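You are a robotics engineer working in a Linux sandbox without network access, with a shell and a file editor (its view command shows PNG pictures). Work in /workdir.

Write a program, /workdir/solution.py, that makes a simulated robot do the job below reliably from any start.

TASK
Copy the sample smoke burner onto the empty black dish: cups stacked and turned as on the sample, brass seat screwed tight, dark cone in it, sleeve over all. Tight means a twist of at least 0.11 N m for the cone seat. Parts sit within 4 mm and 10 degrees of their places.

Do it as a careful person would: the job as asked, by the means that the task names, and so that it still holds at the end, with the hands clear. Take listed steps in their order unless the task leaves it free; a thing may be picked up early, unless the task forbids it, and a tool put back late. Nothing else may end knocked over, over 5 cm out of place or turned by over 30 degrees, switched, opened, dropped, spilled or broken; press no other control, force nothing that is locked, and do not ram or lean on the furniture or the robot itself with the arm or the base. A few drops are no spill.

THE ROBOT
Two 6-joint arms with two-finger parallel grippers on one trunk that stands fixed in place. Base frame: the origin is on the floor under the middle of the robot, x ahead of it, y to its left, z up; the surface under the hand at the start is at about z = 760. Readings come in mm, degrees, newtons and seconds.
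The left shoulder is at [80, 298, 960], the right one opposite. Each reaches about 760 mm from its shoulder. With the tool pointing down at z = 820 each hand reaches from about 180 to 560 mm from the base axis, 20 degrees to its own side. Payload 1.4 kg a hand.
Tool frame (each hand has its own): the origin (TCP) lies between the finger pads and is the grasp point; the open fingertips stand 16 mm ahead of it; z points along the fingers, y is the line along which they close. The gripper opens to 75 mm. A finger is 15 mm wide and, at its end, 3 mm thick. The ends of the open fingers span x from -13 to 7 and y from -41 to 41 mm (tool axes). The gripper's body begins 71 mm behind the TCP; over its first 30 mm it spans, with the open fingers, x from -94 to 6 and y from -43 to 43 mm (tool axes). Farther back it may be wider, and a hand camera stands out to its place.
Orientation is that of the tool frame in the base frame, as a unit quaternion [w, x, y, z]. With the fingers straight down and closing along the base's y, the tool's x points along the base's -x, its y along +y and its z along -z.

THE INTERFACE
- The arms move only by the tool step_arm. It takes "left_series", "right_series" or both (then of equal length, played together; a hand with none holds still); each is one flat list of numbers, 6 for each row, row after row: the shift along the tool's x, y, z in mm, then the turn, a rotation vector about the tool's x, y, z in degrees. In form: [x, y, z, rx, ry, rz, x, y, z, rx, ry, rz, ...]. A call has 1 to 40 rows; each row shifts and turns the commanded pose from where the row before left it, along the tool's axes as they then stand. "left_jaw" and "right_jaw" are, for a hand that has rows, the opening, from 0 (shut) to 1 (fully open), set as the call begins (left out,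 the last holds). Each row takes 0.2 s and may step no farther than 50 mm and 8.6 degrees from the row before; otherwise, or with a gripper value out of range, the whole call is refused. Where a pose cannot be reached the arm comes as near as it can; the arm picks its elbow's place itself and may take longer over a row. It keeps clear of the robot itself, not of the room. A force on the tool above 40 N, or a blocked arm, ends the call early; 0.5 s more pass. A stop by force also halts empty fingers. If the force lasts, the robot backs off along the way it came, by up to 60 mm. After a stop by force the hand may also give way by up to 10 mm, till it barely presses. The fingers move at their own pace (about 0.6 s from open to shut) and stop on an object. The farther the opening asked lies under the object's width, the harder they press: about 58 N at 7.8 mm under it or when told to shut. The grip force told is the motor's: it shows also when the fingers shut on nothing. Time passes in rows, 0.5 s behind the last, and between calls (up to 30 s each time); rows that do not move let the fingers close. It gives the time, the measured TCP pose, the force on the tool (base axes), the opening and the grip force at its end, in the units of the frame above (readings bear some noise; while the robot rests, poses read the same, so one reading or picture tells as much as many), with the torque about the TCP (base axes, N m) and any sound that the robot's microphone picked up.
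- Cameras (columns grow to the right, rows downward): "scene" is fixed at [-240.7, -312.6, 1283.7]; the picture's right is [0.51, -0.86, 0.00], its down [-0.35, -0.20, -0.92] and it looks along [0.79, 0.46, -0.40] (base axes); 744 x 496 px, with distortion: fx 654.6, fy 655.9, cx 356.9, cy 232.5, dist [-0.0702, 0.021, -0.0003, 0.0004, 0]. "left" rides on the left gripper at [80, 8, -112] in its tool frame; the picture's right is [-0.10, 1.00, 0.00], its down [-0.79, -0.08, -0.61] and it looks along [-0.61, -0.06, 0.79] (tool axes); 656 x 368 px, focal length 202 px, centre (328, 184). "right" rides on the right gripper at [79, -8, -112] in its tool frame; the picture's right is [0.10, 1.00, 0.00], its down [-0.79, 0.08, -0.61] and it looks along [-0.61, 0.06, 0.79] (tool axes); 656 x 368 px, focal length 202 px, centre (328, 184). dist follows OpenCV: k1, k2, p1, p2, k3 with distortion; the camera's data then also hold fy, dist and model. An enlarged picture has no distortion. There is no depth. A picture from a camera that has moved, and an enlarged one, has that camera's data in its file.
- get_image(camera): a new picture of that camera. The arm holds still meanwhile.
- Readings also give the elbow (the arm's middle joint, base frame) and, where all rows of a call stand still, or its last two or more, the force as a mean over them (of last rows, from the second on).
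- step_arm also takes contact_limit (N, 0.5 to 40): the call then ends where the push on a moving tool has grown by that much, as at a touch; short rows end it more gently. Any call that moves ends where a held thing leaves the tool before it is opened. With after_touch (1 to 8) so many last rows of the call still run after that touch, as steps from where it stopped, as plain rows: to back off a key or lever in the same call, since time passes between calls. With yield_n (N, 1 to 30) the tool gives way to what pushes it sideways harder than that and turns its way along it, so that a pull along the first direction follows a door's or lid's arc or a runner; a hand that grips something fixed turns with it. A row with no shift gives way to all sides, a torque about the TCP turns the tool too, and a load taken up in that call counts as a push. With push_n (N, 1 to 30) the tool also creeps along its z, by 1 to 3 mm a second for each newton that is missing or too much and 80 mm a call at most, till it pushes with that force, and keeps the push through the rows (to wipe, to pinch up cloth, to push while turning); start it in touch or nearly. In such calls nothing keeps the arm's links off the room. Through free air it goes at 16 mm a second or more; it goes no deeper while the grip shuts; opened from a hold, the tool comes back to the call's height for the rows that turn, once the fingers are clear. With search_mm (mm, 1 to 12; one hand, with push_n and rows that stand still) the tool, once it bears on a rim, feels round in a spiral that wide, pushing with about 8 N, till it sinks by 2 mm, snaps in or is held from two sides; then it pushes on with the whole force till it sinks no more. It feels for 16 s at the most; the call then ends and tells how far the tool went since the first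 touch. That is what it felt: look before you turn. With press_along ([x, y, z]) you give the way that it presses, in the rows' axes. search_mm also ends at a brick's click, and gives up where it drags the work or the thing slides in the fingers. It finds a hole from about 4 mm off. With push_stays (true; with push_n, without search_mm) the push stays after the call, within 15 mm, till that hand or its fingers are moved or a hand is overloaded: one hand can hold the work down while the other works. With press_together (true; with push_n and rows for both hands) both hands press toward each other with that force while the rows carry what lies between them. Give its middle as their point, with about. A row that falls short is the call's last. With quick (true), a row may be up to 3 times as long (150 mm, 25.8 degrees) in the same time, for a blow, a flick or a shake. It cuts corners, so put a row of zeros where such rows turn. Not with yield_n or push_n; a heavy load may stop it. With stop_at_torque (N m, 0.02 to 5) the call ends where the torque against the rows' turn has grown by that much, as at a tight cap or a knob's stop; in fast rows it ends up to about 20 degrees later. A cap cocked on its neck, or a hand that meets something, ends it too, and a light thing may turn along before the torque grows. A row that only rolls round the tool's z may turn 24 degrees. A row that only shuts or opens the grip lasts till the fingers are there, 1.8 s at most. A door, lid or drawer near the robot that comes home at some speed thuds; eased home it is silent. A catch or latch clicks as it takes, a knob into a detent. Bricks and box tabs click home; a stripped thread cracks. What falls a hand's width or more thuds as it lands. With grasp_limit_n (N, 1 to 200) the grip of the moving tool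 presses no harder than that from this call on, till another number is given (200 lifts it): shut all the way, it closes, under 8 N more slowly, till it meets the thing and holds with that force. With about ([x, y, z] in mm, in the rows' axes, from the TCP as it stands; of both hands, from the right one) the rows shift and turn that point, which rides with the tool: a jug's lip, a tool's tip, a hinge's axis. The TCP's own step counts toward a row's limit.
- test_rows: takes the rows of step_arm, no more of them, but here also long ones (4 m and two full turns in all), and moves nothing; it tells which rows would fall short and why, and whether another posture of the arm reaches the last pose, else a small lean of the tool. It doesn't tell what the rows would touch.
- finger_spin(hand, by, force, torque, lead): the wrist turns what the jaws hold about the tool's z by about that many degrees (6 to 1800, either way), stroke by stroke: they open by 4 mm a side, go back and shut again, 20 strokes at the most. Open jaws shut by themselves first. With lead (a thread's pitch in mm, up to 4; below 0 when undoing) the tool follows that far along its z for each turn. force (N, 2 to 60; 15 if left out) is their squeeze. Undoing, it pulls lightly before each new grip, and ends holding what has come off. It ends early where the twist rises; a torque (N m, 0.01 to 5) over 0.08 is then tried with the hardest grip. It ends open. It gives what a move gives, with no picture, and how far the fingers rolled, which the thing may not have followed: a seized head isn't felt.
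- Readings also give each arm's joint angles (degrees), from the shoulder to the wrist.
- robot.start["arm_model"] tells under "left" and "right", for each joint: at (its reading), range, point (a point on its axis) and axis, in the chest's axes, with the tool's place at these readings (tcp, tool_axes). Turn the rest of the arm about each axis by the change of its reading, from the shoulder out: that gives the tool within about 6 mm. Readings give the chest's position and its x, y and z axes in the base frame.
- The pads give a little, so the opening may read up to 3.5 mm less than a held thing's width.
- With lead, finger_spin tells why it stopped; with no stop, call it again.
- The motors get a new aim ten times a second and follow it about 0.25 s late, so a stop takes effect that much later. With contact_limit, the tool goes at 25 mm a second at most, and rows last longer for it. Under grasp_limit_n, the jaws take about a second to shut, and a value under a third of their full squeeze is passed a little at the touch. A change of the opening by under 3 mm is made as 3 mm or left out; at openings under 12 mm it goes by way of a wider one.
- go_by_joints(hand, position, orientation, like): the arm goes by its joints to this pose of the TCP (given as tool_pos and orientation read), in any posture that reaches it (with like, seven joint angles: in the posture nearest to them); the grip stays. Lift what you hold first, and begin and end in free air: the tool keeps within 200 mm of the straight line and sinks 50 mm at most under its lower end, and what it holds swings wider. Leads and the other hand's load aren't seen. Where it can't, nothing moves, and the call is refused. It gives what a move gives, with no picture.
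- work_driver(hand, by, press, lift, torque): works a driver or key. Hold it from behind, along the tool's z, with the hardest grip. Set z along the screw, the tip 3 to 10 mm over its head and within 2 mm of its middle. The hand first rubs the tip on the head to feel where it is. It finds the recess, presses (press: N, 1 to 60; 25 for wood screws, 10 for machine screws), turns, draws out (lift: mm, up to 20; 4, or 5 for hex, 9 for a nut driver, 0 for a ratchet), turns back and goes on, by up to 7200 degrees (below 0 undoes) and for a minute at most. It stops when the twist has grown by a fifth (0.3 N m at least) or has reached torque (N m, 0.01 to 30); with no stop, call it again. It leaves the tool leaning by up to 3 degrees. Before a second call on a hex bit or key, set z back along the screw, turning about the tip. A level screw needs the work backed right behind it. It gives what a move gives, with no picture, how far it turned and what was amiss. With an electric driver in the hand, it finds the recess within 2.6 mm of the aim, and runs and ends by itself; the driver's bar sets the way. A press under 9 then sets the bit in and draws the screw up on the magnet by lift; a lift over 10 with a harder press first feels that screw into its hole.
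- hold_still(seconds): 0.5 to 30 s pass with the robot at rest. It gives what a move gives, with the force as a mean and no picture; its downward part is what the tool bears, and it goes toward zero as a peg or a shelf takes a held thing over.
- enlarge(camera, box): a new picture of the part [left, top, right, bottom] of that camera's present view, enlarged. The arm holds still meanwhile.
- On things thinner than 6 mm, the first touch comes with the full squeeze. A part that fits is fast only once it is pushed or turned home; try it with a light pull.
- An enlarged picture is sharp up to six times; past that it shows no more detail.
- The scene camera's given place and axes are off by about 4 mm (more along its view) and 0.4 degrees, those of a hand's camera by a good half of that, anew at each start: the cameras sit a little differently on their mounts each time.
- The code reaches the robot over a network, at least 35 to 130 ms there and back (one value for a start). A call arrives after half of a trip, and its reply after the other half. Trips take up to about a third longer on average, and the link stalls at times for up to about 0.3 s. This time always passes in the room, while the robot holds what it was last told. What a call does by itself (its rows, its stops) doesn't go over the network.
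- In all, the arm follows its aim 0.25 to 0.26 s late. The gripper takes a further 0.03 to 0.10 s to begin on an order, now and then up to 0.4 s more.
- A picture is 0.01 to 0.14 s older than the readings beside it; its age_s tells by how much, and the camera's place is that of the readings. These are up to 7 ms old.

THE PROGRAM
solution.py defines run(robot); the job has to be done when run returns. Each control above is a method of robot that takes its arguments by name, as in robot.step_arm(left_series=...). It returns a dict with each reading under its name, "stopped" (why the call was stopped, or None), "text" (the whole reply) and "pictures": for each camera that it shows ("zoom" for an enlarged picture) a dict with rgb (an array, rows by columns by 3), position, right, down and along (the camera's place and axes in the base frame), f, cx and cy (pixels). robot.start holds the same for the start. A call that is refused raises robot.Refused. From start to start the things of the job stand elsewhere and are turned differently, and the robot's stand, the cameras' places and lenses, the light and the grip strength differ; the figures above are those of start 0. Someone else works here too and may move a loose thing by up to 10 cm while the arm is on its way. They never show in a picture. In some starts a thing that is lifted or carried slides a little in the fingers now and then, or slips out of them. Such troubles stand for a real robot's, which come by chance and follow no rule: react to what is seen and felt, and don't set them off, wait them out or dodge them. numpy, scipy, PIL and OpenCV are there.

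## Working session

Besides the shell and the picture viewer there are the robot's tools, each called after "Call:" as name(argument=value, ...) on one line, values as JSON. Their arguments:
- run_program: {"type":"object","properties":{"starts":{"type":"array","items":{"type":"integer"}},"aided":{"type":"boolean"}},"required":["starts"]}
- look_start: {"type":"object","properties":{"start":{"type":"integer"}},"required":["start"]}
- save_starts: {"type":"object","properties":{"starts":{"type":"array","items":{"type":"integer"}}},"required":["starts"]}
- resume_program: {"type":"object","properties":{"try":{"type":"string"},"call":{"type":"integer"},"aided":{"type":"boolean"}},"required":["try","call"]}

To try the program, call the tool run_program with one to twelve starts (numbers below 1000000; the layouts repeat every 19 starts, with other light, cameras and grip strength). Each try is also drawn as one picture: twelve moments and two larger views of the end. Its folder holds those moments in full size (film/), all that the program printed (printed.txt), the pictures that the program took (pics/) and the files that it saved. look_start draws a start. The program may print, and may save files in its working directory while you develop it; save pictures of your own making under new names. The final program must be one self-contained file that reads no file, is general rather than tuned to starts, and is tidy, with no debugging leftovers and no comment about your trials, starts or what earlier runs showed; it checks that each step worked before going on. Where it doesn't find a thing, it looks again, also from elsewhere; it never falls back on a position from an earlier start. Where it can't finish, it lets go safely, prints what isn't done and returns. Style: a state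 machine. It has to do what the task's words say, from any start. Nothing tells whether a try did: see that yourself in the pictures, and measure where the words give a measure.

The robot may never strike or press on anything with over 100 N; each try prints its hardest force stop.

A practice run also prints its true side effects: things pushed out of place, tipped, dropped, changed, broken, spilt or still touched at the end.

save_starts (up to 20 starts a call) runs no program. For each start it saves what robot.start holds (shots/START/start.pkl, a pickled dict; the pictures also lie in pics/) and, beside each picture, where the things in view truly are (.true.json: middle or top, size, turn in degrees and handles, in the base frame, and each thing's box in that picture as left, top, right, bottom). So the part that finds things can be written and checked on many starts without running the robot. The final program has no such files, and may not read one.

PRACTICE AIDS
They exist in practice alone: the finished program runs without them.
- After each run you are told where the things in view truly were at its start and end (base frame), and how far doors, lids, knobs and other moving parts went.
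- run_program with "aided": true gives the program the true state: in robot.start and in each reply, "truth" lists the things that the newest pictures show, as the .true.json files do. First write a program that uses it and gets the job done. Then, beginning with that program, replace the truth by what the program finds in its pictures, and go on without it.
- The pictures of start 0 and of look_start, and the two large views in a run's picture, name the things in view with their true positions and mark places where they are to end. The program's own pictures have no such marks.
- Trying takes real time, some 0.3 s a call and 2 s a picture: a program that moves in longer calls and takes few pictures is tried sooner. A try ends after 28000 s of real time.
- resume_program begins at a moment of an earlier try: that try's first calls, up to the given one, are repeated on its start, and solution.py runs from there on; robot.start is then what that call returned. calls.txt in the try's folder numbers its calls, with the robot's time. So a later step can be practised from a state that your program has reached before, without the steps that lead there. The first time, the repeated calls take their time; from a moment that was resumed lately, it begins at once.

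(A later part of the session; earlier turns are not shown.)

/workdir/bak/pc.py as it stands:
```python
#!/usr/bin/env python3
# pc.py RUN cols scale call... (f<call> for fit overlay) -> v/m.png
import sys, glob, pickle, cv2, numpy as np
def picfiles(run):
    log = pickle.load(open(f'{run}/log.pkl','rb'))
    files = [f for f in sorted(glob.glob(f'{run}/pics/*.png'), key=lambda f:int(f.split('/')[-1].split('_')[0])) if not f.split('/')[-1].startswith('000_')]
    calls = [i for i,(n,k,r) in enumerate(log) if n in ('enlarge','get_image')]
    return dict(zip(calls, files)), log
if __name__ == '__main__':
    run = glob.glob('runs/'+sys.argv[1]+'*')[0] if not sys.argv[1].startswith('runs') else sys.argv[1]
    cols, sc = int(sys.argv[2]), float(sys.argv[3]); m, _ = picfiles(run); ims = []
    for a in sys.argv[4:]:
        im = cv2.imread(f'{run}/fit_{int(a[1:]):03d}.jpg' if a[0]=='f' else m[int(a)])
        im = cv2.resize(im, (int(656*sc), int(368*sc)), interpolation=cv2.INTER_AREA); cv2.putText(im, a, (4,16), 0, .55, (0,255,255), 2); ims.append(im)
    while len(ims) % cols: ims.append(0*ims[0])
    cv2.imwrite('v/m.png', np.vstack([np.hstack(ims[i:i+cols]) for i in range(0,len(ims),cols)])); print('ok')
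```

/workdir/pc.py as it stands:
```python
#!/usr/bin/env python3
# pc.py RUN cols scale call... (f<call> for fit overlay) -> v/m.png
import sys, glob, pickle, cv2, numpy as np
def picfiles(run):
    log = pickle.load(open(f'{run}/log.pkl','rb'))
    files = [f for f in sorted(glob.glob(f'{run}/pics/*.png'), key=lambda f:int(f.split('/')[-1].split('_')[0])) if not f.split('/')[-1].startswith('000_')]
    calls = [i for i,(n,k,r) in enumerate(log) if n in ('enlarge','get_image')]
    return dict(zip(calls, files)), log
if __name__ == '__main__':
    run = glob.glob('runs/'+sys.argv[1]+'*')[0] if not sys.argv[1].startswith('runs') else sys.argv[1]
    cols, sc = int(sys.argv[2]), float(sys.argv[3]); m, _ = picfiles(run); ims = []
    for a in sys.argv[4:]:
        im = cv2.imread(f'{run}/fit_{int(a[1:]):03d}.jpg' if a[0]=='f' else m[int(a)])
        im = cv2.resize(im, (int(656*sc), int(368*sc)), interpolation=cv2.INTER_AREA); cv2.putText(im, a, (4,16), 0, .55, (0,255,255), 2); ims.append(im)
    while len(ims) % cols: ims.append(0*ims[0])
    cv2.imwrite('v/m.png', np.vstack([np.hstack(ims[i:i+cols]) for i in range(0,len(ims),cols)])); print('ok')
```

```bash
cd /workdir && cat p4_bench.py
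```

```text
# ---------------------------------------------------------------------------------------------------
# The bench: where the things are, how to see them, and how to get about between them
# ---------------------------------------------------------------------------------------------------

BULKY = ("dish", "sample", "sleeve")
THINGS = (*BULKY, *LEAVES, "seat", "cone")
SEARCH_AREA = ((170, -470), (650, 430))
STAND_FRONT, STAND_TOP = 160.0, 860.0
ROBOT_BODY = [(STAND_FRONT + 15 - 1e5, 0, 1e5, STAND_TOP + 2), (0, 0, 35, 1500), (60, 300, 55, 1000), (60, -300, 55, 1000)]
BACK_ROW, BACK_ROW_TOP = 78.0, 835.0  # whatever stands this far behind the dish's middle is kept clear of
STOCK_ROW = 110.0                     # and from this far behind it on stand other cones
LOOKOUTS = [(280, 90, -10, 10), (330, 50, 30, 18), (310, 240, -45, 12), (280, 290, 5, 2)]  # x, y, yaw, tilt
LOOKOUT_HEIGHT = 990.0
DETAIL = {"seat": 3.0, "cone": 4.0}  # pixels per mm; finer pictures show only the knurl and the grain
ALL_ROUND = np.arange(0.0, 360.0, 5.0)


def hull_points(name, pose, margin):
    rings = [ring(radius + margin, z, 12, x) for x, radius, z0, z1 in solids(name) for z in (z0, z1 + margin)]
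    return carry(pose, np.concatenate(rings)[:, 0])


def cylinders(name, pose, margin):
    return [(pose @ shift(x), radius + margin, z0, z1) for x, radius, z0, z1 in solids(name)]


def behind_stand(cameras, point):
    """From which of the cameras the robot's own stand hides a small thing at the point."""
    x, _, z = point
    share = (x - 12 - STAND_FRONT) / np.maximum(x - 12 - cameras[..., 0, 3], 1e-3)
    return (share < 1) & (z + share * (cameras[..., 2, 3] - z) < STAND_TOP + 5)


class NoWay(Setback):
    """No way to a pose keeps clear of the things and of the other arm."""


@dataclass
class Sighting:
    """A thing's pose in a hand's camera; its place gets better as the arm's errors become known."""
    arm: Arm
    reading: np.ndarray
    pose: np.ndarray

    def place(self):
        return self.arm.true_pose(self.reading) @ self.arm.mount @ self.pose


class Bench:
    def __init__(self, robot):
        self.robot = robot
        self.arms = [Arm(robot, hand) for hand in HANDS]
        self.calibration = Calibration(self.arms)
        self.standing = {}  # sightings of the things that stand on the table
        self.built = {}     # poses, in the dish's frame, of the parts that are on it
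        self.lying = {}     # poses of the parts that have fallen over or into the dish
        self.lost = {}      # where things that are missing were last
        self.dropped = {}   # where parts fell, until they are in a hand again
        self.shifts = Counter()
        self.alarms = []    # where the fixed camera has shown the sleeve away from its place
        self.back_row = []
        self.home = None    # the dish's pose when its heading was read, unless it has been moved since

    def other(self, arm):
        return self.arms[1 - self.arms.index(arm)]

    def place(self, name):
        if name in self.built:
            return self.place("dish") @ self.built[name]
        return upright(self.standing[name].place())

    def places(self):
        return {name: self.place(name) for name in (*self.standing, *(self.built if "dish" in self.standing else ()))}

    def missing(self):
        known = {*self.standing, *self.built, *self.lying, *(arm.load for arm in self.arms)}
        return [name for name in THINGS if name not in known]

    def lose(self, name, pose, dropped=False):
        for known in (self.standing, self.built, self.lying):
            known.pop(name, None)
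        self.lost[name] = pose
        if dropped:
            self.dropped[name] = pose
        self.note_moved(name)

    def note_moved(self, name):
        self.shifts[name] += 1
        if name == "dish":
            self.home = None

    def obstacles(self, but=()):
        things = [(*pose[:2, 3], radius, pose[2, 3] + top) for name, place in self.places().items() if name not in but
                  for pose, radius, _, top in cylinders(name, place, 0)]
        if "sample" in self.standing:
            plinth = np.concatenate([np.c_[CORNERS * (PLINTH_HALF - inset), 4 * [0]] for inset in (10, 30)])
            things += [(x, y, radius, z) for (x, y, z), radius in zip(carry(self.place("sample"), plinth), 4 * [13] + 4 * [31])]
        unseen = [(*pose[:2, 3], 160, TABLE + 175) for name, pose in self.lost.items()
                  if name in BULKY and name in self.missing()]
        return things + unseen + self.back_row + ROBOT_BODY

    def hollow_dish(self):
        """The dish as obstacles to fingers that reach into it."""
        dish = self.place("dish")
        rim = [(x, y, -1, z - 2) for x, y, z in carry(dish, ring(DISH_RADIUS - 2, DISH_HEIGHT, 120)[:, 0])]
        middle = [(0, DISH_RADIUS, 0, DISH_FLOOR - 5), *solids("dish")[1:]]
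        return rim + [(*dish[:2, 3], radius, TABLE + top) for _, radius, _, top in middle]

    def floor_at(self, point):
        return TABLE + DISH_FLOOR * (norm((self.place("dish")[:3, 3] - point)[:2]) < DISH_INNER)

    # Seeing

    def blockers(self, arm, name):
        """What may hide the thing from the hand's camera, in that camera's frame."""
        back, blockers = inv(arm.camera), []
        for other, place in self.places().items():
            if other == "dish" and name in LEAVES:
                blockers.append((back @ place, 6.0, 0, POST_TOP))
            elif other not in (name, *BULKY):
                blockers += cylinders(other, back @ place, 0.5)
        for holder in self.arms:
            if holder.load not in (None, name, "sleeve"):
                blockers += cylinders(holder.load, back @ holder.load_pose, 1.5)
        return blockers

    def measure(self, arm, name, guess, spread, turns=(0,), rolls=(0,), post=False, least=0.58):
        """Fits the thing's outline near the guess. Returns the fit and its picture, or twice None."""
        if arm.sees(hull_points(name, guess, 0)).mean() < 0.3:
            return None, None
        near = [other for other in [self.other(arm)] if norm((other.pose - guess)[:3, 3]) < 230]
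        pictures = [arm.view(hull_points(name, guess, 2.5 * spread[0]), near)]
        if post:
            pictures.append(arm.view(carry(guess, [[0, 0, POST_TOP - 50], [0, 0, POST_TOP + 30]])))
        seen = inv(arm.camera) @ guess
        if name in DETAIL:
            pictures = [pictures[0].shrunk(DETAIL[name] * seen[2, 3] / pictures[0].focal)]
        guesses = [spin(Z, roll) @ seen @ spin(Z, turn) for roll in rolls for turn in turns]
        if name == "sleeve":
            guesses += [seen @ shift(*1.3 * spread[0] * corner) for corner in CORNERS]
        hops = 60 * (name in BULKY and name not in (self.other(arm).load, *self.built))
        outline = partial(fallen_outline, name) if name not in BULKY and lean(guess) > 30 else OUTLINES[name]
        fit = fit_outline(pictures, outline, guesses, spread, self.blockers(arm, name), hops)
        coloured = (name in BULKY or lean(guess) > 30
                    or colour_match(pictures[0], name, fit.pose)[0] > (0.05 if fit.support > 0.8 else 0.25))
        return (fit, pictures[0]) if coloured and fit.support > least else (None, None)

    def sight(self, arm, name, guess=None, slack=4.0, post=False):
        """Looks for a thing standing on the table, at a guessed place or else where it last was."""
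        fresh, count = guess is not None, self.calibration.count(arm)
        before = self.place(name) if name in self.standing else self.lost.get(name, guess)
        guess = shift(*(guess if fresh else before)[:2, 3], foot_height(name)) @ spin(Z, heading(before))
        doubt = 4.0 if count == 0 else 1.8 if count < 4 else 0.8
        slack, square = max(slack, 3.5 * doubt), (post and self.home is None) or (fresh and name in LEAVES)
        spread = [slack, slack, (1.5 if name in DETAIL else 4) * doubt, doubt, doubt, 15 if square else 2]
        fit, picture = self.measure(arm, name, guess, spread, (0, 30, -30) if square else (0,),
                                    (0,) if count else (0, -4, 4), post, 0.58 if count else 0.7)
        if fit is None:
            return False
        found = arm.camera @ fit.pose
        if abs(found[2, 3] - guess[2, 3]) > 9 * doubt or lean(found) > 4 + 2 * doubt:
            return False
        turn = wrap(heading(guess) - heading(found))
        if name in LEAVES:
            direction, lead = peak_direction(ALL_ROUND, leaf_matches(picture, name, fit.pose, ALL_ROUND))
            if lead > 0.3 and abs(wrap(direction, 90)) < 25:
                turn = direction
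            elif fresh:
                return False
        fit.pose = fit.pose @ spin(Z, 90 * round(turn / 90))
        same_eye = name not in self.standing or self.standing[name].arm is arm
        if doubt < 1 and norm((found - before)[:2, 3]) > (9 if same_eye else 18):
            self.note_moved(name)
        self.standing[name] = Sighting(arm, arm.reading, fit.pose)
        if fit.support > 0.7 and name not in ("sample", *DETAIL):
            self.calibration.add(arm, fit, f"{name} {self.shifts[name]}", TABLE)
        return True

    def put(self, arm, name, pose):
        """Notes that a thing has been moved to the pose."""
        self.standing[name] = Sighting(arm, arm.reading, inv(arm.camera) @ pose)
        self.shifts[name] += 1

    def confirm(self, arm, name, slack=4.0, post=False):
        """Sights a thing anew. If it is no longer there, it has to be searched for."""
        if not (self.sight(arm, name, slack=slack, post=post) or self.sight(arm, name, slack=12.0, post=post)):
            self.lose(name, self.place(name))
            raise Setback(f"the {name} is not where it was")

    def locate_seat(self, arm):
        """Takes the place of the dish, and the seat's height, from the sight of the seat on the post."""
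        spread = [4, 4, 1.5, 0.8, 0.8, 0.1]
        fit, _ = self.measure(arm, "seat", self.place("seat"), spread)
        if fit is None:
            self.confirm(arm, "dish", 8.0)
            fit, _ = self.measure(arm, "seat", self.place("seat"), spread)
        if fit is not None:
            found, dish = arm.camera @ fit.pose, self.place("dish")
            dish[:2, 3] = found[:2, 3]
            self.put(arm, "dish", dish)
            self.built["seat"] = shift(z=found[2, 3] - dish[2, 3])
        return fit is not None

    def read_leaves(self, arm):
        """Takes the dish's heading from the leaves of the cups on it. Tells whether they were clear to see."""
        dish, cups = self.place("dish"), [name for name in self.built if name in LEAVES]
        picture = arm.view(carry(dish, np.concatenate([ring(52, z, 12)[:, 0] for z in (BOSS_TOP, STACK_TOP)])))
        seen = inv(arm.camera) @ dish
        column = [(seen, HUB_RADIUS + 1, 0, BOSS_TOP + len(cups) * HUB_HEIGHT)]
        matches = [leaf_matches(picture, name, seen @ self.built[name], ALL_ROUND, column) for name in cups]
        turn, lead = peak_direction(ALL_ROUND, np.mean(matches, 0))
        if lead > 0.25:
            self.standing["dish"].pose = self.standing["dish"].pose @ spin(Z, turn)
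        return lead > 0.25

    def inspect(self, arm, name):
        """The pose of a part on the dish, or None if it or the dish is not seen."""
        if not self.sight(arm, "dish"):
            return None
        if name == "cone":
            return self.cross_bearings(arm, self.place(name), 6.0)
        fit, picture = self.measure(arm, name, self.place(name), [3, 3, 3, 3, 3, 3])
        if fit is None:
            return None
        turn, lead = 0, 0
        if name in LEAVES:
            turn, lead = peak_direction(ALL_ROUND, leaf_matches(picture, name, fit.pose, ALL_ROUND))
        return arm.camera @ fit.pose @ spin(Z, 90 * round(turn / 90) * (lead > 0.4))

    def cross_bearings(self, arm, guess, doubt):
        """The cone's pose over the seat. One camera tells its distance badly, so the other helps if it sees both."""
        seat, rim, waist = self.place("seat"), [[0, 0, SEAT_HEIGHT]], [[0, 0, 4]]
        weights, offsets, found = [], [], None
        for eye in (arm, self.other(arm)):
            if norm((eye.camera - seat)[:3, 3]) > 380:
                continue
            base, _ = self.measure(eye, "seat", seat, [4, 4, 2, 0.8, 0.8, 0.1])
            error = np.zeros(3) if base is None else (eye.camera @ base.pose - seat)[:3, 3]
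            cone, _ = self.measure(eye, "cone", shift(*error) @ guess, [2.5, 2.5, 2.5, doubt, doubt, 0.1])
            if base is not None and cone is not None:
                cone, base = eye.camera @ cone.pose, eye.camera @ base.pose
                along = (cone - eye.camera)[:3, 3] / norm((cone - eye.camera)[:3, 3])
                across = np.cross(along, [0, 0, 1]) / norm(along[:2])
                rows = np.array([across / 0.3, np.cross(along, across) / (0.4 if eye is arm else 1.2), along / 3])
                weights.append(rows)
                offsets.append(rows @ (carry(cone, waist) - carry(base, rim))[0])
                found = cone if found is None else found
        if found is None:
            return None
        offset = np.linalg.lstsq(np.concatenate(weights), np.concatenate(offsets), rcond=None)[0]
        return shift(*(carry(seat, rim) + offset - carry(found, waist))[0]) @ found

    def candidates(self, picture, camera, name):
        """Poses at which a picture may show the thing, without those that other things take up or hide."""
        places, poses = self.places(), []
        for score, x, y in scan(picture, camera, name, SEARCH_AREA):
            pose = shift(x, y, foot_height(name))
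            room = solids(name)[0][1]
            taken = any(norm(place[:2, 3] - [x, y]) < 0.9 * (room + solids(other)[0][1])
                        for other, place in places.items() if other != name)
            behind = "sample" in places and name != "sample" and concealed(
                carry(inv(camera) @ pose, [[0, 0, 15]]), [(inv(camera) @ places["sample"], 45, 0, 140)])[0]
            stock = "dish" in places and name not in BULKY and x > places["dish"][0, 3] + STOCK_ROW
            if score > 0.1 and not (taken or behind or stock):
                poses.append(pose)
        return poses

    def search(self, arm, names, points=None):
        """Searches the hand's present view, or the part of it around the points."""
        picture, reading = arm.view(points), arm.reading
        for name in names:
            for pose in self.candidates(picture, arm.true_pose(reading) @ arm.mount, name)[:3]:
                if self.sight(arm, name, pose):
                    break

    def find_standing(self, name):
        """Looks for a lost thing around where it last was."""
        point = np.r_[self.lost[name][:2, 3], TABLE + solids(name)[-1][3] / 2]
        for turn in (0, 40, -40):
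            if name in self.missing():
                arm = self.go_look(point, 380 if name in BULKY else 330, turn, 5)
                if not self.sight(arm, name, self.lost[name], 10.0):
                    self.search(arm, [name])

    def bare_view(self, arm, point, reach):
        """A picture around the point, in which all known things but the dish's bowl are covered."""
        picture = arm.view(point + round_body([(reach, -10), (reach, 25)], 12))
        for name, place in self.places().items():
            hulls = [round_body([(radius + 1, z0), (radius + 1, z1)], 16, x) for x, radius, z0, z1 in solids(name)]
            plinth = [(*PLINTH_HALF * corner, z) for corner in CORNERS for z in (-PLINTH_HEIGHT, 0)]
            for hull in {"dish": hulls[1:], "sample": [*hulls, plinth]}.get(name, hulls):
                corners = carry(inv(arm.camera) @ place, hull)
                if corners[:, 2].min() > 20:
                    picture.cover(corners)
        return picture

    def find_fallen(self, name):
        """Looks, by its colour, for a small part around where it fell or was lost. It may lie any way up."""
        near, tried = np.r_[self.dropped.get(name, self.lost[name])[:2, 3], TABLE], []
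        for reach, turn, tilt in ((110, 0, 5), (150, 50, 15), (150, -50, 15), (300, 0, 0)):
            arm = self.go_look(near, 240 + 0.5 * reach, turn, tilt)
            picture = self.bare_view(arm, near, reach)
            spots = colour_spots(picture, arm.camera, name, (near[:2] - reach, near[:2] + reach))
            for spot in spots[spots[:, 0] < self.place("dish")[0, 3] + STOCK_ROW][:3]:
                if all(norm(spot - earlier) > 15 for earlier in tried):
                    tried.append(spot)
                    if self.examine(name, spot):
                        return

    def examine(self, name, point):
        """Tells whether the part lies near the point, and notes how."""
        views, arm = [], None
        for turn, tilt in ((0, 5), (35, 20), (-35, 10), (70, 10), (-70, 10)):
            arm = self.go_look(point, 220, turn, tilt, arm)
            views.append(FallenView(self.bare_view(arm, point, 55), arm.camera, name, point, self.floor_at(point)))
            views.sort(key=lambda view: -view.fits[0][0])
            merit, pose = views[0].fits[0]
            if merit < (0.2, 0.4, 0.45, 0.45, 0.45)[len(views) - 1]:
                return False
            point = carry(pose, [middle_of(name)])[0]
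            merit, pose = fit_fallen(views[:3]) if len(views) >= 3 else (0, None)
            if merit > (0.55 if len(views) < 5 else 0.45):
                self.lost[name] = pose
                if lean(pose) > 10 or self.floor_at(point) > TABLE or not self.sight(arm, name, pose):
                    self.lying[name] = pose
                return True
        return False

    def check_load(self, arm):
        """Measures how the held thing sits in the fingers. If it has not slid, fainter edges will do."""
        for spread, least in ([3, 3, 3, 4, 4, 4], 0.58), ([7, 7, 7, 12, 12, 8], 0.58), ([0.2, 0.2, 0.2, 1, 1, 1], 0.42):
            fit, _ = self.measure(arm, arm.load, arm.pose @ arm.held, spread, least=least)
            if fit is not None:
                arm.held = arm.mount @ fit.pose
                return True
        return False

    # Getting about

    def route(self, arm, goal):
        """A way up, across and down to the goal that is as low as the things on the table allow."""
        start, obstacles, other = arm.true_pose(arm.aim), self.obstacles(), self.other(arm)
        other = other.spheres(other.pose, load=other.cargo)

        def raised(pose):
            return [pose, *arm.attainable(shift(z=[25, 55, 90, 130, 170, 210]) @ pose)]

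        def room(way):
            return min(arm.clearance(way, obstacles, load=arm.cargo).min(), arm.distance(way[::2], other).min() - 15)

        middle = np.radians(arm.azimuth((start + goal)[:3, 3] / 2))
        vias = [tool_pose([*arm.base[:2] + out * np.array([np.cos(middle), np.sin(middle)]), 1000],
                          np.degrees(middle), 12) for out in (330, 250)]
        ends = sorted(itertools.product(raised(start), raised(goal)), key=lambda pair: pair[0][2, 3] + pair[1][2, 3])
        best = (-np.inf, None)
        for via, (a, b) in itertools.product([[], vias[:1], vias[1:]], ends):
            across = np.concatenate([arm.sweep(to, start=at) for at, to in zip([a, *via], [*via, b])])
            if arm.margin(across).min() < min(1, arm.margin(start)):
                continue
            clear = room(across)
            if clear > best[0]:
                up, down = arm.attainable(arm.straight(a, start=start)), arm.attainable(arm.straight(goal, start=b))
                best = (clear, np.concatenate([up, across, down]))
            if clear > 18:
                break
        if best[0] < 4:
            raise NoWay(f"the {arm.hand} arm has no clear way")
        return best[1]

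    def mind_sleeve(self, arm, way):
        """The sleeve is tall and may be moved; near it, the fixed camera tells whether it still stands in its place."""
        if "sleeve" not in self.standing:
            return
        place = self.place("sleeve")[:2, 3]
        if arm.clearance(way, [(*place, SLEEVE_RADIUS + 100, TABLE + SLEEVE_HEIGHT)], load=arm.cargo).min() < 10:
            score, *spot = max(scan(*self.scene(), "sleeve", (place - 120, place + 120)), default=(0, *place))
            if score > 0.22 and all(norm(spot - known) > 28 for known in (place, *self.alarms)):
                self.alarms.append(np.array(spot))
                self.lose("sleeve", shift(*spot, TABLE))
                raise Setback("the sleeve has been moved")

    def travel(self, arm, goal, **options):
        step = to_step(inv(arm.true_pose(arm.aim)) @ goal)
        if norm(step[:3]) > 12 or norm(step[3:]) > 4:
            way = self.route(arm, goal)
            self.mind_sleeve(arm, way)
            arm.follow(way, still=1, **options)
            self.mind_sleeve(arm, shift(z=[0, -50]) @ goal)
        elif options:
            arm.drive([], still=3, **options)

    def park(self, arm):
        """Takes the hand out of the way, unless it carries the sleeve."""
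        if arm.load != "sleeve":
            self.travel(arm, tool_pose([270, 380 * arm.side, 1000], 10 * arm.side, 10))

    def lookouts(self, arm):
        """Goes to one place after another from which the hand's camera overlooks the table."""
        self.park(self.other(arm))
        for x, y, yaw, tilt in LOOKOUTS:
            pose = tool_pose([x, y * arm.side, LOOKOUT_HEIGHT], yaw * arm.side, tilt)
            if arm.margin(pose) > 1 and arm.load != "sleeve":
                with suppress(NoWay):
                    self.travel(arm, pose)
                    yield pose

    def viewpoint(self, arm, point, distance, turn=0.0, tilt=15.0, others_way=None):
        """A pose from which the camera sees the point clear of the fingers, as near as may be to the one asked."""
        turns, tilts, far = (a.ravel() for a in np.meshgrid(range(-75, 76, 15), range(0, 41, 10), [1, 1.2, 1.45]))
        poses = tool_pose(np.zeros(3), arm.azimuth(point) + turns, tilts)
        ahead = distance * far[:, None] * np.array([0, -0.24, 0.97])
        poses[:, :3, 3] = point - carry(poses @ arm.mount, ahead[:, None])[:, 0]
        cost = np.abs(turns - turn) + 1.5 * np.abs(tilts - tilt) + 100 * far
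        usable = (arm.margin(poses) > 4) & (arm.clearance(poses, self.obstacles(), load=arm.cargo) > 25)
        usable &= ~behind_stand(poses @ arm.mount, point)
        other = self.other(arm)
        avoid = other.spheres(other.pose if others_way is None else others_way, load=other.cargo)
        return next((poses[index] for index in cost.argsort() if usable[index] and poses[index, 1, 3] * arm.side > -200
                     and arm.distance(poses[index], avoid) > 40), None)

    def go_look(self, point, distance, turn=0.0, tilt=15.0, preferred=None):
        """Brings a hand's camera to a view of the point, and returns that arm."""
        for arm in sorted(self.arms, key=lambda arm: (arm is not preferred, norm((arm.base - point)[:2]))):
            if arm.load != "sleeve":
                self.park(self.other(arm))
                pose = self.viewpoint(arm, point, distance, turn, tilt)
                if pose is not None:
                    self.travel(arm, pose)
                    return arm
        raise Setback("no hand can get a view of the place")

    def scene(self):
        """A picture from the fixed camera, and that camera's pose."""
        shot = self.robot.get_image(camera="scene")["pictures"]["scene"]
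        return Picture.of(shot), camera_pose(shot)

    def scene_hints(self, names):
        """Points at which the fixed camera seems to show the things."""
        scene = self.scene()
        return [(name, pose[:3, 3]) for name in names for pose in self.candidates(*scene, name)[:2]]
```

```bash
cd /workdir && cat tr.sh && ./tr.sh 024_start9 495 670 170
```

```text
#!/bin/bash
# tr.sh RUN a b [cols] [grep -v pattern]
awk -v a=$2 -v b=$3 '{n=substr($1,2)+0; if(n>=a&&n<=b)print}' /workdir/runs/$1/trace.txt | grep -v -E "${5:-   leaf|settled| shut}" | sed -e 's/  */ /g' -e 's/\[ /[/g' | cut -c1-${4:-125}
#495 l seat OK sup 0.83 n111 col 1.00 d [-0.1 0.5 0.1 0.0] at [382.7 112.1 849.8] h 0 lean 0.4 
#496 == fetch t 726
#496 grip cone left tilt 0
#498 l cone OK sup 0.88 n60 col 1.00 d [-1.3 0.8 0.2 0.2] at [201.0 187.6 760.2] h 1 lean 0.3 
#508 l cone NO sup 0.34 n29 col 0.06 d [-0.1 0.3 -0.4 -0.0] at [200.4 189.1 782.9] h 1 lean 0.6 held
#509 l cone NO sup 0.41 n31 col 0.10 d [0.2 -0.2 -3.4 0.3] at [200.5 189.0 780.0] h 1 lean 4.9 held
#510 l cone NO sup 0.34 n29 col 0.10 d [-0.0 0.0 -0.0 -0.0] at [200.3 189.2 783.4] h 1 lean 0.0 held
#510 >> fetch: cannot see how the cone is held
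#510 == recover t 744
#512 == set_aside t 747
#512 spot [252.7 217.1 760.0] h -20 lean 0
#514 scene [(0.55, 2)]
#528 lower 3.0 [253.2 216.5 760.0] down 14.9
#530 == search t 769
#538 fit_fallen 0.80 lean 1 low 1 [0.85, 0.83, 0.63]
#539 l cone OK sup 0.90 n60 col 1.00 d [-0.2 0.2 0.4 0.1] at [251.7 217.2 760.4] h 149 lean 0.4 
#539 examine cone [251.2 218.5 770.0] True [251.6 217.5 761.2] lean 1 
#539 == fetch t 784
#539 grip cone left tilt 20
#541 l cone OK sup 0.97 n60 col 1.00 d [-0.3 -0.9 -0.5 -0.1] at [252.4 217.8 759.5] h 149 lean 0.3 
#544 l cone OK sup 0.95 n60 col 1.00 d [-0.0 0.7 -0.5 -0.1] at [252.1 217.2 759.5] h 149 lean 0.4 
#552 l cone OK sup 0.88 n33 col 1.00 d [-0.6 0.3 -0.8 0.0] at [252.0 218.6 781.2] h 149 lean 0.0 held
#552 == set_cone t 801
#553 watch True [319.3 18.9 956.9] yaws 52 -31
#555 l cone OK sup 0.82 n34 col 1.00 d [-0.1 0.2 0.1 0.1] at [381.2 113.3 886.3] h -160 lean 0.4 held
#556 l dish OK sup 0.97 n89 col 0.22 d [-0.9 -0.9 -0.0 0.0] at [381.8 111.2 760.0] h -0 lean 0.2 
#557 l seat OK sup 0.82 n87 col 0.92 d [-0.3 0.2 0.0 0.0] at [381.5 111.4 849.6] h -0 lean 0.1 
#558 l cone OK sup 0.88 n33 col 1.00 d [-0.3 0.3 -0.1 0.0] at [381.2 113.4 886.3] h -160 lean 0.4 held
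#559 r seat OK sup 0.81 n111 col 0.92 d [0.1 0.4 0.2 0.0] at [381.9 111.7 849.8] h -0 lean 0.3 
#560 r cone OK sup 0.86 n28 col 0.43 d [1.3 0.5 1.6 -0.0] at [380.2 112.9 888.1] h -160 lean 0.5 
#560 miss@114 [0.0 -2.5 13.4 -0.2 0.3 -0.0]
#567 l cone OK sup 0.82 n33 col 1.00 d [-0.5 0.5 -0.9 0.2] at [382.1 111.7 872.6] h -160 lean 0.9 held
#568 l dish OK sup 0.93 n96 col 0.21 d [0.6 0.8 0.6 0.0] at [382.4 112.0 760.6] h -0 lean 0.2 
#569 l seat OK sup 0.90 n69 col 0.97 d [-0.3 0.2 -0.2 0.0] at [382.1 112.2 850.0] h -0 lean 0.2 
#570 l cone OK sup 0.85 n33 col 1.00 d [0.2 -0.0 0.3 -0.0] at [381.7 111.8 872.6] h -160 lean 1.5 held
#571 r seat OK sup 0.79 n76 col 0.92 d [-0.6 -0.7 -0.2 0.0] at [381.8 111.4 850.0] h -0 lean 0.2 
#572 r cone OK sup 0.86 n29 col 0.59 d [1.0 -0.4 1.9 0.0] at [380.4 111.0 874.3] h -160 lean 0.4 
#572 miss@114 [1.0 -0.4 -0.5 -0.8 -0.5 0.1]
#577 lower -2.0 [383.7 111.3 865.3] down 0.8
#579 == check_part t 827
#580 l dish OK sup 0.99 n90 col 0.21 d [-0.0 -0.2 0.3 0.0] at [382.4 111.8 760.3] h -0 lean 0.1 
#581 l seat OK sup 0.89 n73 col 0.80 d [-0.2 0.2 -0.3 0.0] at [382.2 112.1 849.6] h -0 lean 0.1 
#582 l cone OK sup 0.95 n37 col 1.00 d [0.3 -0.1 0.4 0.0] at [381.9 112.1 864.7] h -160 lean 0.9 
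#583 r seat OK sup 0.84 n76 col 0.93 d [-0.4 -0.1 -0.0 -0.0] at [381.9 111.7 849.9] h -0 lean 0.2 
#584 r cone OK sup 0.96 n33 col 1.00 d [-0.3 0.7 0.2 -0.0] at [382.5 111.2 864.6] h -161 lean 4.6 
#584 inspect cone [-0.3 0.7 -0.5 0.9 0.2 0.0]
#584 == fetch t 827
#584 grip sleeve right tilt 36
#587 scene [(0.54, 4)]
#588 r sleeve OK sup 0.81 n152 col 0.41 d [-0.2 -0.8 -0.3 0.0] at [370.9 -201.0 759.7] h 0 lean 0.3 
#595 == lower_sleeve t 846
#596 watch True [186.2 172.9 1042.6] yaws -16 80
#598 l dish OK sup 0.91 n100 col 0.14 d [0.3 0.3 -1.4 -0.0] at [382.7 112.1 758.6] h -0 lean 0.3 
#599 l sleeve NO sup 0.53 n142 col 0.53 d [5.3 -1.1 -1.3 -0.0] at [390.2 113.6 918.7] h 49 lean 1.5 
#600 l sleeve OK sup 0.58 n149 col 0.32 d [13.1 -14.0 -5.7 0.0] at [405.0 111.1 914.3] h 49 lean 0.5 
#602 l sleeve NO sup 0.50 n157 col 0.26 d [-1.5 1.9 0.8 0.0] at [383.0 113.9 914.6] h 50 lean 0.8 
#603 l sleeve OK sup 0.75 n151 col 0.74 d [-7.0 14.0 5.5 0.0] at [370.3 117.5 919.3] h 50 lean 2.6 
#603 miss@154 [-3.9 13.0 6.7 -2.3 -1.3 0.4]
#606 l sleeve OK sup 0.80 n168 col 0.90 d [0.3 -0.6 0.7 0.0] at [379.9 112.2 913.4] h 50 lean 0.4 
#606 miss@154 [-1.6 2.2 0.8 0.2 0.3 0.2]
#609 l sleeve OK sup 0.64 n164 col 0.88 d [0.6 -0.3 -1.8 -0.0] at [384.0 111.5 845.1] h 49 lean 0.2 
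#609 miss@90 [0.5 -1.3 -3.4 -0.0 0.2 -0.2]
#612 l sleeve OK sup 0.73 n150 col 0.67 d [-1.4 0.3 0.8 -0.0] at [382.4 110.2 819.0] h 49 lean 0.1 
#612 miss@58 [-1.6 -0.9 2.1 0.0 0.1 -0.1]
#617 l sleeve OK sup 0.69 n138 col 0.54 d [0.8 -0.7 0.3 0.0] at [383.9 112.8 794.4] h 50 lean 0.3 
#617 miss@35 [1.4 -0.4 0.5 -0.1 -0.3 0.2]
#619 l sleeve OK sup 0.71 n137 col 0.54 d [-0.4 0.1 -0.4 0.0] at [383.2 112.6 794.3] h 49 lean 0.3 
#619 miss@35 [0.8 0.0 0.4 0.1 -0.2 -0.3]
#626 l sleeve OK sup 0.64 n137 col 0.59 d [0.3 -0.8 -0.4 -0.0] at [382.5 110.1 779.6] h 50 lean 1.1 
#626 miss@23 [-1.6 -1.0 -2.3 0.3 1.1 0.0]
#628 l sleeve OK sup 0.67 n135 col 0.59 d [-0.1 -0.2 -0.8 0.0] at [384.0 111.4 781.1] h 49 lean 0.2 
#628 miss@23 [0.4 -1.4 -0.8 -0.2 0.0 -0.1]
#631 l sleeve NO sup 0.58 n132 col 0.52 d [-0.6 1.5 0.9 -0.0] at [381.2 112.8 773.3] h 50 lean 0.1 
#632 l sleeve NO sup 0.54 n131 col 0.49 d [-0.6 2.1 1.3 0.0] at [380.7 113.2 773.8] h 50 lean 0.1 
#632 >> lower_sleeve: cannot see how the sleeve is held
#632 == recover t 878
#636 == set_aside t 890
#636 spot [282.7 -28.0 760.0] h 40 lean 0
#636 >> set_aside: the left arm has no clear way
#636 == recover t 890
#639 == set_aside t 894
#639 spot [282.7 -28.0 760.0] h 40 lean 0
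#639 >> set_aside: the left arm has no clear way
#639 == recover t 894
#642 == set_aside t 899
#642 spot [282.7 -28.0 760.0] h 40 lean 0
#642 >> set_aside: the left arm has no clear way
#642 == recover t 899
#645 == set_aside t 903
#645 spot [282.7 -28.0 760.0] h 40 lean 0
#645 >> set_aside: the left arm has no clear way
#645 == recover t 903
#648 == set_aside t 908
#648 spot [282.7 -28.0 760.0] h 40 lean 0
#648 >> set_aside: the left arm has no clear way
#648 == give_up t 908
#648 == recover t 908
#651 == set_aside t 912
#651 spot [282.7 -28.0 760.0] h 40 lean 0
#664 lower 27.1 [383.2 115.1 787.1] down 7.7
#667 >> not done: the sleeve is not in its place
#667 design [('green cup', np.float64(-93.50311942718383)), ('teal cup', np.float64(176.49688057281617)), ('pink cup', np.float64(86.49688057281617))] models [array([-0.1
```

```bash
cd /workdir && cat p3_arm.py
```

```text
# ---------------------------------------------------------------------------------------------------
# The arms
# ---------------------------------------------------------------------------------------------------

HANDS = ("left", "right")
FULL_GAP = 75.0
PAD = 10.0  # the part of the pads that grips lies this far ahead of the TCP
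STIFFNESS = np.array([80, 80, 80, 10, 10, 10])  # of the joints, in N m per radian
PICTURE_SIZE = np.array([656, 368])
ERROR_SPREAD = np.array([0.8, 0.8, 1.0, 3, 2, 2.5, 1, 0.6, 0.7, 15, 6, 6, 0.7, 1.0])  # of an arm's model of errors


class Setback(Exception):
    """A step did not work; the job looks at how things stand and goes on from there."""


def joint_errors(joints, model):
    """What the joints' readings miss: six offsets, and the sag of the three joints that bear the weight."""
    q = np.radians(joints)
    fore = np.sin(q[..., 1] + q[..., 2] - np.arctan2(FOREARM[1], FOREARM[0]))
    loads = [0.5 * (np.sin(q[..., 1]) + fore) - 0.7, fore - 0.9, -np.sin(q[..., 1:4].sum(-1)) + 0.3]
    return model[:6] + np.stack([0 * fore, *(k * load for k, load in zip(model[6:9], loads)), 0 * fore, 0 * fore], -1)


def footing(base, model):
    """How an arm's foot is shifted and tilted from where it is said to be."""
    return shift(*base) @ from_step(np.r_[model[9:], 0]) @ shift(*-base)


def body_spheres(gap):
    """Spheres (x, y, z, radius) that cover the gripper and its camera, in the tool's frame."""
    finger = np.array([[3, 2, 12, 4], [-4, 2, 12, 4], [1, 2, 3, 6], [-10, 2, 3, 6], [-1, 4, -12, 8], [-22, 3, -11, 7],
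                       [-3, 9, -30, 11], [-22, 9, -30, 11], [-41, 6, -29, 9], [-7, 16, -52, 15], [-33, 16, -52, 15],
                       [-60, 14, -52, 14], [-83, 14, -60, 12]]) + [0, gap / 2, 0, 0]
    body = [[x, y, -84, 21] for x in (-13, -44, -75) for y in (-26, 0, 26)]
    motor = [[-44, 0, -118, 35], [-44, 0, -148, 35], [-44, 0, -178, 38], [-80, 0, -110, 20]]
    camera = [[x, 0, -124, 12] for x in (5, 25, 45, 65)] + [[87, 0, -121, 26]]
    return np.concatenate([finger, finger * [1, -1, 1, 1], body, motor, camera])


def load_spheres(name):
    """Spheres that cover a carried thing, in its own frame."""
    if name == "sleeve":
        return np.array([[*piece[0], 10] for z in (8, 40, 70, 100, 130) for radius, count in ((50, 24), (30, 9), (10, 3))
                         for piece in ring(radius, z, count)])
    spheres = []
    for x, radius, z0, z1 in solids(name):
        small = min(radius, (z1 - z0) / 2)
        spheres += [[*piece[0], small + 1] for piece in ring(radius - small, (z0 + z1) / 2, 8, x)]
    return np.array(spheres)


def eased(count):
    """Shares of a way that starts and ends gently."""
    share = np.arange(1, count + 1) / count
    return share if count < 3 else 0.35 * share + 0.65 * (1 - np.cos(np.pi * share)) / 2


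class Arm:
    """One arm and its camera. Poses are true ones unless they are called readings."""

    def __init__(self, robot, hand):
        self.robot, self.hand = robot, hand
        start = robot.start
        x, y, _ = np.add(start["chest position"], start["arm_model"][hand]["point"][0])
        self.base = np.array([x, y, start["chest position"][2] + start["arm_model"][hand]["point"][1][2]])
        self.side = np.sign(y)
        self.model = 0 * ERROR_SPREAD
        self.load = self.held = None
        self.note(start)
        self.aim = self.command = self.reading
        self.opening, self.push = self.gap, 0.0
        self.wide = Picture.of(start["pictures"][hand])
        self.told_mount = inv(self.reading) @ camera_pose(start["pictures"][hand])
        self.mount = self.told_mount

    def note(self, reply):
        w, x, y, z = reply[self.hand + "_orientation"]
        self.reading = shift(*reply[self.hand + "_tool_pos"])
        self.reading[:3, :3] = Rotation.from_quat([x, y, z, w]).as_matrix()
        self.gap = reply[self.hand + "_finger_gap"]
        self.force, self.torque = (np.array(reply[self.hand + key]) for key in ("_ft_force", "_torque"))

    def true_pose(self, reading, model=None):
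        joints, model = inverse(self.base, reading), self.model if model is None else model
        return footing(self.base, model) @ forward(self.base, joints + joint_errors(joints, model))

    def joints_for(self, pose):
        joints = inverse(self.base, inv(footing(self.base, self.model)) @ pose)
        return joints - joint_errors(joints - joint_errors(joints, self.model), self.model)

    @property
    def pose(self):
        return self.true_pose(self.reading)

    @property
    def camera(self):
        return self.pose @ self.mount

    @property
    def cargo(self):
        return (self.load, self.held) if self.load else None

    @property
    def load_pose(self):
        return self.pose @ self.held

    @property
    def load_aim(self):
        return (self.true_pose(self.aim) @ self.held)[:3, 3]

    @property
    def twist(self):
        """The torque with which the held thing resists being turned clockwise about the upright."""
        return self.torque[2] + np.cross((self.pose - self.load_pose)[:3, 3] / 1000, self.force)[2]

    @property
    def bearing_down(self):
        """About the force with which the soft joints press down, judged from how far the aim lies below the tool."""
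        return (self.reading - self.aim)[2, 3] * 0.4 * (475 / norm(self.pose[:2, 3] - self.base[:2])) ** 2

    def centred(self, pose):
        """A thing's pose in the tool once the fingers have shut on its middle."""
        held = inv(self.pose) @ pose
        held[1, 3] -= (held @ shift(z=15))[1, 3]
        return held

    def take(self, name, pose):
        self.load, self.held = name, inv(self.pose) @ pose if name == "sleeve" else self.centred(pose)

    def azimuth(self, point):
        return bearing(np.asarray(point) - self.base)

    def spheres(self, poses, gap=None, load=None):
        """Centres and radii of spheres that cover the hand, the forearm and a load (name, pose in the tool)."""
        spheres = body_spheres(self.opening if gap is None else gap)
        if load is not None:
            carried = load_spheres(load[0])
            spheres = np.concatenate([spheres, np.c_[carry(load[1], carried[:, :3]), carried[:, 3]]])
        elbow, wrist, _ = links(self.base, inverse(self.base, poses))
        motor = carry(wrist, [[48, 0, -WRIST_LINK], [74, 0, -WRIST_LINK]])
        forearm = wrist[..., None, :3, 3] + np.linspace(0, 1, 4)[:, None] * (elbow - wrist)[..., None, :3, 3]
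        centres = np.concatenate([carry(poses, spheres[:, :3]), motor, forearm], -2)
        return centres.astype(np.float32), np.r_[spheres[:, 3], 2 * [39], 4 * [50]].astype(np.float32)

    def clearance(self, poses, obstacles, gap=None, load=None):
        """How far the hand and a load stay from upright cylinders (x, y, radius, top), and the hand from the table."""
        centres, radii = self.spheres(poses, gap, load)
        allowance = np.r_[5 * (body_spheres(0)[:, 2] > 0), np.full(len(radii), 1e3)][:len(radii)]  # for the fingertips
        least = centres[..., 2] - TABLE + allowance
        for x, y, radius, top in np.asarray(obstacles, np.float32):
            aside = np.hypot(centres[..., 0] - x, centres[..., 1] - y) - radius
            least = np.minimum(least, np.hypot(np.maximum(aside, 0), np.maximum(centres[..., 2] - top, 0)))
        return (least - radii).min(-1)

    def distance(self, poses, other):
        """How far the arm stays from another arm's spheres."""
        centres, radii = self.spheres(poses)
        apart = norm(centres[..., None, :] - other[0].reshape(-1, 3), axis=-1)
        return (apart - radii[:, None] - np.resize(other[1], apart.shape[-1])).min((-1, -2))

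    def margin(self, poses):
        return joint_margin(self.joints_for(poses))

    def attainable(self, poses):
        """The poses, or where the joints do not reach them, poses nearby."""
        joints = inverse(self.base, inv(footing(self.base, self.model)) @ poses, JOINT_RANGE[2, 0] + 4)
        errors = joint_errors(joints, self.model)
        joints = np.clip(joints - errors, *(JOINT_RANGE + [2.5, -2.5]).T) + errors
        return footing(self.base, self.model) @ forward(self.base, joints)

    # Moving

    def commands(self, aims, pushes):
        """The aims, changed so that the soft joints push straight down with the given forces, or below 0 lift."""
        joints, point = inverse(self.base, aims), (self.held if self.load else shift(z=PAD))[:, 3]
        moved = forward(self.base, joints[:, None] + 0.01 * np.eye(6)) - forward(self.base, joints)[:, None]
        levers = (moved @ point)[..., 2] / np.radians(0.01) / 1000
        pushing = forward(self.base, joints - np.degrees(pushes[:, None] * levers / STIFFNESS))
        return np.where(pushes[:, None, None] != 0, pushing, aims)

    def play(self, readings, still=0, opening=None, push=None, **options):
        """Aims at the given readings row by row. Returns why the arm stopped early, if it did."""
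        aims = np.array([self.aim, *readings])
        pushes = np.linspace(self.push, self.push if push is None else push, len(aims))
        commands = np.concatenate([[self.command], self.commands(aims, pushes)[1:]])
        aims, pushes, commands = (np.concatenate([part, part[[-1] * still]]) for part in (aims, pushes, commands))
        rows = to_step(inv(commands[:-1]) @ commands[1:]).round(4)
        if opening is not None:
            self.opening = opening
            options[self.hand + "_jaw"] = float(np.clip(opening / FULL_GAP, 0, 1))
        for first in range(0, len(rows), 40):
            part = rows[first:first + 40]
            reply = self.robot.step_arm(**{self.hand + "_series": part.ravel().tolist()}, **options)
            self.note(reply)
            if reply["stopped"] or any("out of reach" in key for key in reply):
                self.aim, self.command, self.push = self.reading, self.reading, 0.0
                return reply["stopped"] or "out of reach"
            self.aim, self.command, self.push = (rowwise[first + len(part)] for rowwise in (aims, commands, pushes))
        return None

    def readings_for(self, poses):
        return forward(self.base, self.joints_for(np.asarray(poses)))

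    def drive(self, readings, **options):
        stop = self.play(readings, **options)
        if stop:
            raise Setback(f"the {self.hand} arm stopped early ({stop})")

    def follow(self, poses, **options):
        """Aims at poses that lie a row apart."""
        self.drive(self.readings_for(poses), **options)

    def straight(self, goal, pace=20.0, start=None):
        """Poses on the straight way to the goal, about pace mm apart at the most."""
        start = self.true_pose(self.aim) if start is None else start
        step = to_step(inv(start) @ goal)
        rows = max(norm(step[:3]) / pace, norm(step[3:]) / min(7.0, pace))
        return between(start, goal, eased(int(1.4 * rows) + 1))

    def sweep(self, goal, pace=30.0, start=None):
        """Poses on the way to the goal along which the joints turn evenly."""
        a, b = inverse(self.base, self.true_pose(self.aim) if start is None else start), inverse(self.base, goal)
        way = forward(self.base, np.linspace(a, b, 13))
        steps = to_step(inv(way[:-1]) @ way[1:])
        rows = 12 * max(norm(steps[:, :3], axis=1).max() / pace, norm(steps[:, 3:], axis=1).max() / min(7.5, pace / 3))
        return forward(self.base, a + eased(int(1.4 * rows) + 1)[:, None] * (b - a))

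    def circle(self, centre, turn, rise=0.0, pace=7.0):
        """Poses that take the aim round an upright axis."""
        shares = eased(int(1.3 * abs(turn) / pace) + 1)
        x, y, _ = centre
        return shift(x, y, rise * shares) @ spin(Z, turn * shares) @ shift(-x, -y) @ self.true_pose(self.aim)

    def rise(self, height, pace=8.0, **options):
        """Moves up, as straight as the joints allow."""
        self.follow(self.attainable(self.straight(shift(z=height) @ self.true_pose(self.aim), pace)), **options)

    def press(self, force):
        """Pushes down with the force from now on."""
        if force != self.push:
            self.drive([self.aim] * (int(abs(force - self.push) / 1.5) + 1), still=1, push=force)

    def nudge(self, goal, gain=1.0, pace=4.0, **options):
        """Shifts the aim by what the joints still lack of the goal."""
        lack = self.joints_for(goal) - inverse(self.base, self.reading)
        aim = forward(self.base, inverse(self.base, self.aim) + gain * lack)
        step = to_step(inv(self.aim) @ aim)
        rows = int(max(norm(step[:3]) / pace, norm(step[3:]) / 4)) + 1
        self.drive(between(self.aim, aim, eased(rows)), **options)

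    def miss(self, goal):
        return to_step(inv(goal) @ self.pose)

    def settle(self, goal, within=1.0, tries=5):
        """Corrects until the soft joints have come to the goal."""
        first = self.aim
        for _ in range(tries):
            miss = self.miss(goal)
            if norm(miss[:3]) < within and norm(miss[3:]) < 0.6 * within:
                break
            if norm((self.aim - first)[:3, 3]) > 22 and norm(miss[:3]) > 4:
                self.drive(between(self.aim, first, eased(5)))
                raise Setback(f"something is in the {self.hand} hand's way")
            self.nudge(goal, 0.8)

    def lower(self, height, centre=None, stride=12.0, force=4.0):
        """Lowers the load until its foot is at the height or rests, and returns how far it stays above.

        The joints stick and slip, so on the way it is kept from tilting, and it is steered back to the centre, if one
        is given, also while it bears on an edge."""
        first, steered, rests = self.load_pose, np.zeros(6), 0
        for _ in range(60):
            load = self.load_pose
            lack, aside = load[2, 3] - height, np.zeros(2) if centre is None else centre - load[:2, 3]
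            tilted = to_step(first @ inv(load))[3:]
            tilted -= tilted.clip(-0.6, 0.6)
            resting = self.bearing_down > (force if lack > 1.2 else 2.0)
            rests = (rests + 1) * resting
            if lack < -1.5 or resting and (lack < 1.2 or rests > 5 or max(norm(aside) / 0.5, norm(tilted) / 0.2) < 1):
                break
            steer = np.clip(steered + 0.6 * np.r_[aside, 0, tilted], -7, 7) - steered
            steered += steer
            steer[2] = 0 if resting else -np.clip(lack + 3, 3, stride) / (3 if norm(aside) > 1.3 else 1)
            move = shift(*self.load_aim) @ from_step(steer) @ shift(*-self.load_aim)
            self.follow(self.straight(move @ self.true_pose(self.aim), 3), still=1)
        return lack

    def slacken(self, aim, load):
        """Takes the strain off the joints: the aim returns to how it lay when the load was free at the given pose."""
        self.follow(self.straight(shift(*(self.load_pose - load)[:3, 3]) @ self.true_pose(aim), 3), still=1)

    def reach(self, goal, within, pace, **options):
        self.nudge(goal, pace=pace, **options)
        self.settle(goal, within)

    def open(self, gap):
        self.play([], still=2 + int(abs(gap - self.gap) / 25), opening=gap)

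    def shut(self, force):
        self.play([], still=1, opening=0.0, grasp_limit_n=force)
        self.play([], still=2)

    # Looking

    def look(self, points=None, zoom=6.0):
        """A picture enlarged on the given points, or the whole view. It also renews the reading."""
        box = None
        if points is not None:
            pixels = self.wide.project(carry(inv(self.camera), points)).clip(0, PICTURE_SIZE)
            size = PICTURE_SIZE * max(1 / zoom, (np.ptp(pixels, axis=0) / PICTURE_SIZE).max())
            corner = ((pixels.min(0) + pixels.max(0) - size) / 2).clip(0, PICTURE_SIZE - size)
            box = [int(round(value)) for value in (*corner, *(corner + size))]
        if box is None or box[2] - box[0] > 0.9 * PICTURE_SIZE[0]:
            shot = self.robot.get_image(camera=self.hand)["pictures"][self.hand]
        else:
            shot = self.robot.enlarge(camera=self.hand, box=box)["pictures"]["zoom"]
        self.reading = camera_pose(shot) @ inv(self.told_mount)
        return Picture.of(shot)

    def view(self, points=None, others=()):
        """As look, with this gripper and those of the other arms covered."""
        picture = self.look(points)
        for arm in (self, *others):
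            for hull in gripper_hulls(arm.gap):
                corners = carry(inv(self.camera) @ arm.pose, hull)
                if arm is self or corners[:, 2].min() > 20:
                    picture.cover(corners)
        return picture

    def tiles(self):
        """Points that mark out overlapping parts of the camera's view."""
        for column, row in itertools.product((0, 0.3, 0.6), (0, 0.32)):
            pixels = (np.array([[0, 0], [0.4, 0.4]]) + [column, row]) * PICTURE_SIZE
            yield carry(self.camera, [300 * self.wide.ray(pixel) for pixel in pixels])

    def sees(self, points):
        """Which of the points lie in the camera's view, clear of the gripper."""
        picture = Picture(self.wide.rgb, self.wide.focal, self.wide.centre)
        for hull in gripper_hulls(self.gap):
            picture.cover(carry(inv(self.mount), hull))
        return picture.shows(picture.project(carry(inv(self.camera), points)))

    def find_mount(self):
        """Measures, from the outline of the empty fingers, where the camera sits on the hand."""
        outline = finger_outline(self.gap)
        picture = self.look(carry(self.pose, outline[:, 0]), zoom=3.0)
        fit = fit_outline([picture], lambda eye: outline, [inv(self.told_mount)], [2, 2, 2, 0.15, 0.15, 0.15])
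        if fit.support > 0.6:
            self.mount = inv(fit.pose)
        return fit.support > 0.6


class Calibration:
    """Finds the arms' joint errors from things that were seen standing upright on the table."""

    def __init__(self, arms):
        self.arms, self.sightings = arms, []

    def count(self, arm):
        return sum(sighting[0] == self.arms.index(arm) for sighting in self.sightings)

    def add(self, arm, fit, landmark, foot):
        """Sightings with the same landmark are of a thing that has not moved in between."""
        spread = np.sqrt(np.diag(fit.covariance))
        self.sightings.append((self.arms.index(arm), arm.reading, fit.pose, landmark, foot,
                               0.7 + 0.7 * norm(spread[:3]), 0.2 + 1.5 * spread[3:5].max()))
        self.solve()

    def solve(self):
        hands, readings, seen, landmarks, feet, places, leans = (np.array(part) for part in zip(*self.sightings))
        same = (landmarks[:, None] == landmarks) / places ** 2
        same /= same.sum(1, keepdims=True)
        typical = [tool_pose([400, 200 * arm.side, 850], 0, 0) for arm in self.arms]

        def misfits(models):
            things, priors = np.empty_like(seen), []
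            for index, (arm, model) in enumerate(zip(self.arms, models.reshape(2, -1))):
                mine = hands == index
                things[mine] = arm.true_pose(readings[mine], model) @ arm.mount @ seen[mine]
                priors += [model / ERROR_SPREAD,
                           (arm.true_pose(typical[index], model) - typical[index])[:3, 3] / [2.5, 4, 3]]
            spots = things[:, :2, 3]
            return np.concatenate([(things[:, :2, 2] / np.radians(leans)[:, None]).ravel(),
                                   ((spots - same @ spots) / places[:, None]).ravel(),
                                   (things[:, 2, 3] - feet) / places, *priors])

        models = least_squares(misfits, np.concatenate([arm.model for arm in self.arms]), loss="soft_l1",
                               f_scale=1.5, max_nfev=12).x
        for arm, model in zip(self.arms, models.reshape(2, -1)):
            arm.model = model
```

```bash
cd /workdir && cat pf.py && python3 pf.py 3 0.8 0 024_start9:599 024_start9:600 024_start9:609 024_start9:626 024_start9:631 024_start9:632 024_start9:508 024_start9:509 024_start9:510; ls -la v/m.png
```

```text
#!/usr/bin/env python3
# pf.py cols scale crop run:call ... (fit overlays; run:pcall = raw picture)
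import sys,cv2,numpy as np,glob
from pc import picfiles
cols,sc,crop=int(sys.argv[1]),float(sys.argv[2]),int(sys.argv[3]); ims=[]
for a in sys.argv[4:]:
    r,c=a.split(':'); r='runs/'+r.replace('_','_start')
    im=cv2.imread(picfiles(r)[0][int(c[1:])] if c[0]=='p' else f'{r}/fit_{int(c):03d}.jpg')
    im=cv2.resize(im,(656,368))[:,crop:656-crop]; im=cv2.resize(im,None,fx=sc,fy=sc,interpolation=cv2.INTER_AREA); cv2.putText(im,a,(4,14),0,.5,(0,255,255),2); ims.append(im)
while len(ims)%cols: ims.append(0*ims[0])
cv2.imwrite('v/m.png',np.vstack([np.hstack(ims[i:i+cols]) for i in range(0,len(ims),cols)])); print('ok')
-rw-r--r-- 1 agent agent 1769739 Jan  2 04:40 v/m.png[ WARN:0@0.023] global loadsave.cpp:275 findDecoder imread_('runs/024_startstart9/fit_599.jpg'): can't open/read file: check file path/integrity
Traceback (most recent call last):
  File "/workdir/pf.py", line 9, in <module>
    im=cv2.resize(im,(656,368))[:,crop:656-crop]; im=cv2.resize(im,None,fx=sc,fy=sc,interpolation=cv2.INTER_AREA); cv2.putText(im,a,(4,14),0,.5,(0,255,255),2); ims.append(im)
       ~~~~~~~~~~^^^^^^^^^^^^^^
cv2.error: OpenCV(4.12.0) /io/opencv/modules/imgproc/src/resize.cpp:4208: error: (-215:Assertion failed) !ssize.empty() in function 'resize'
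```

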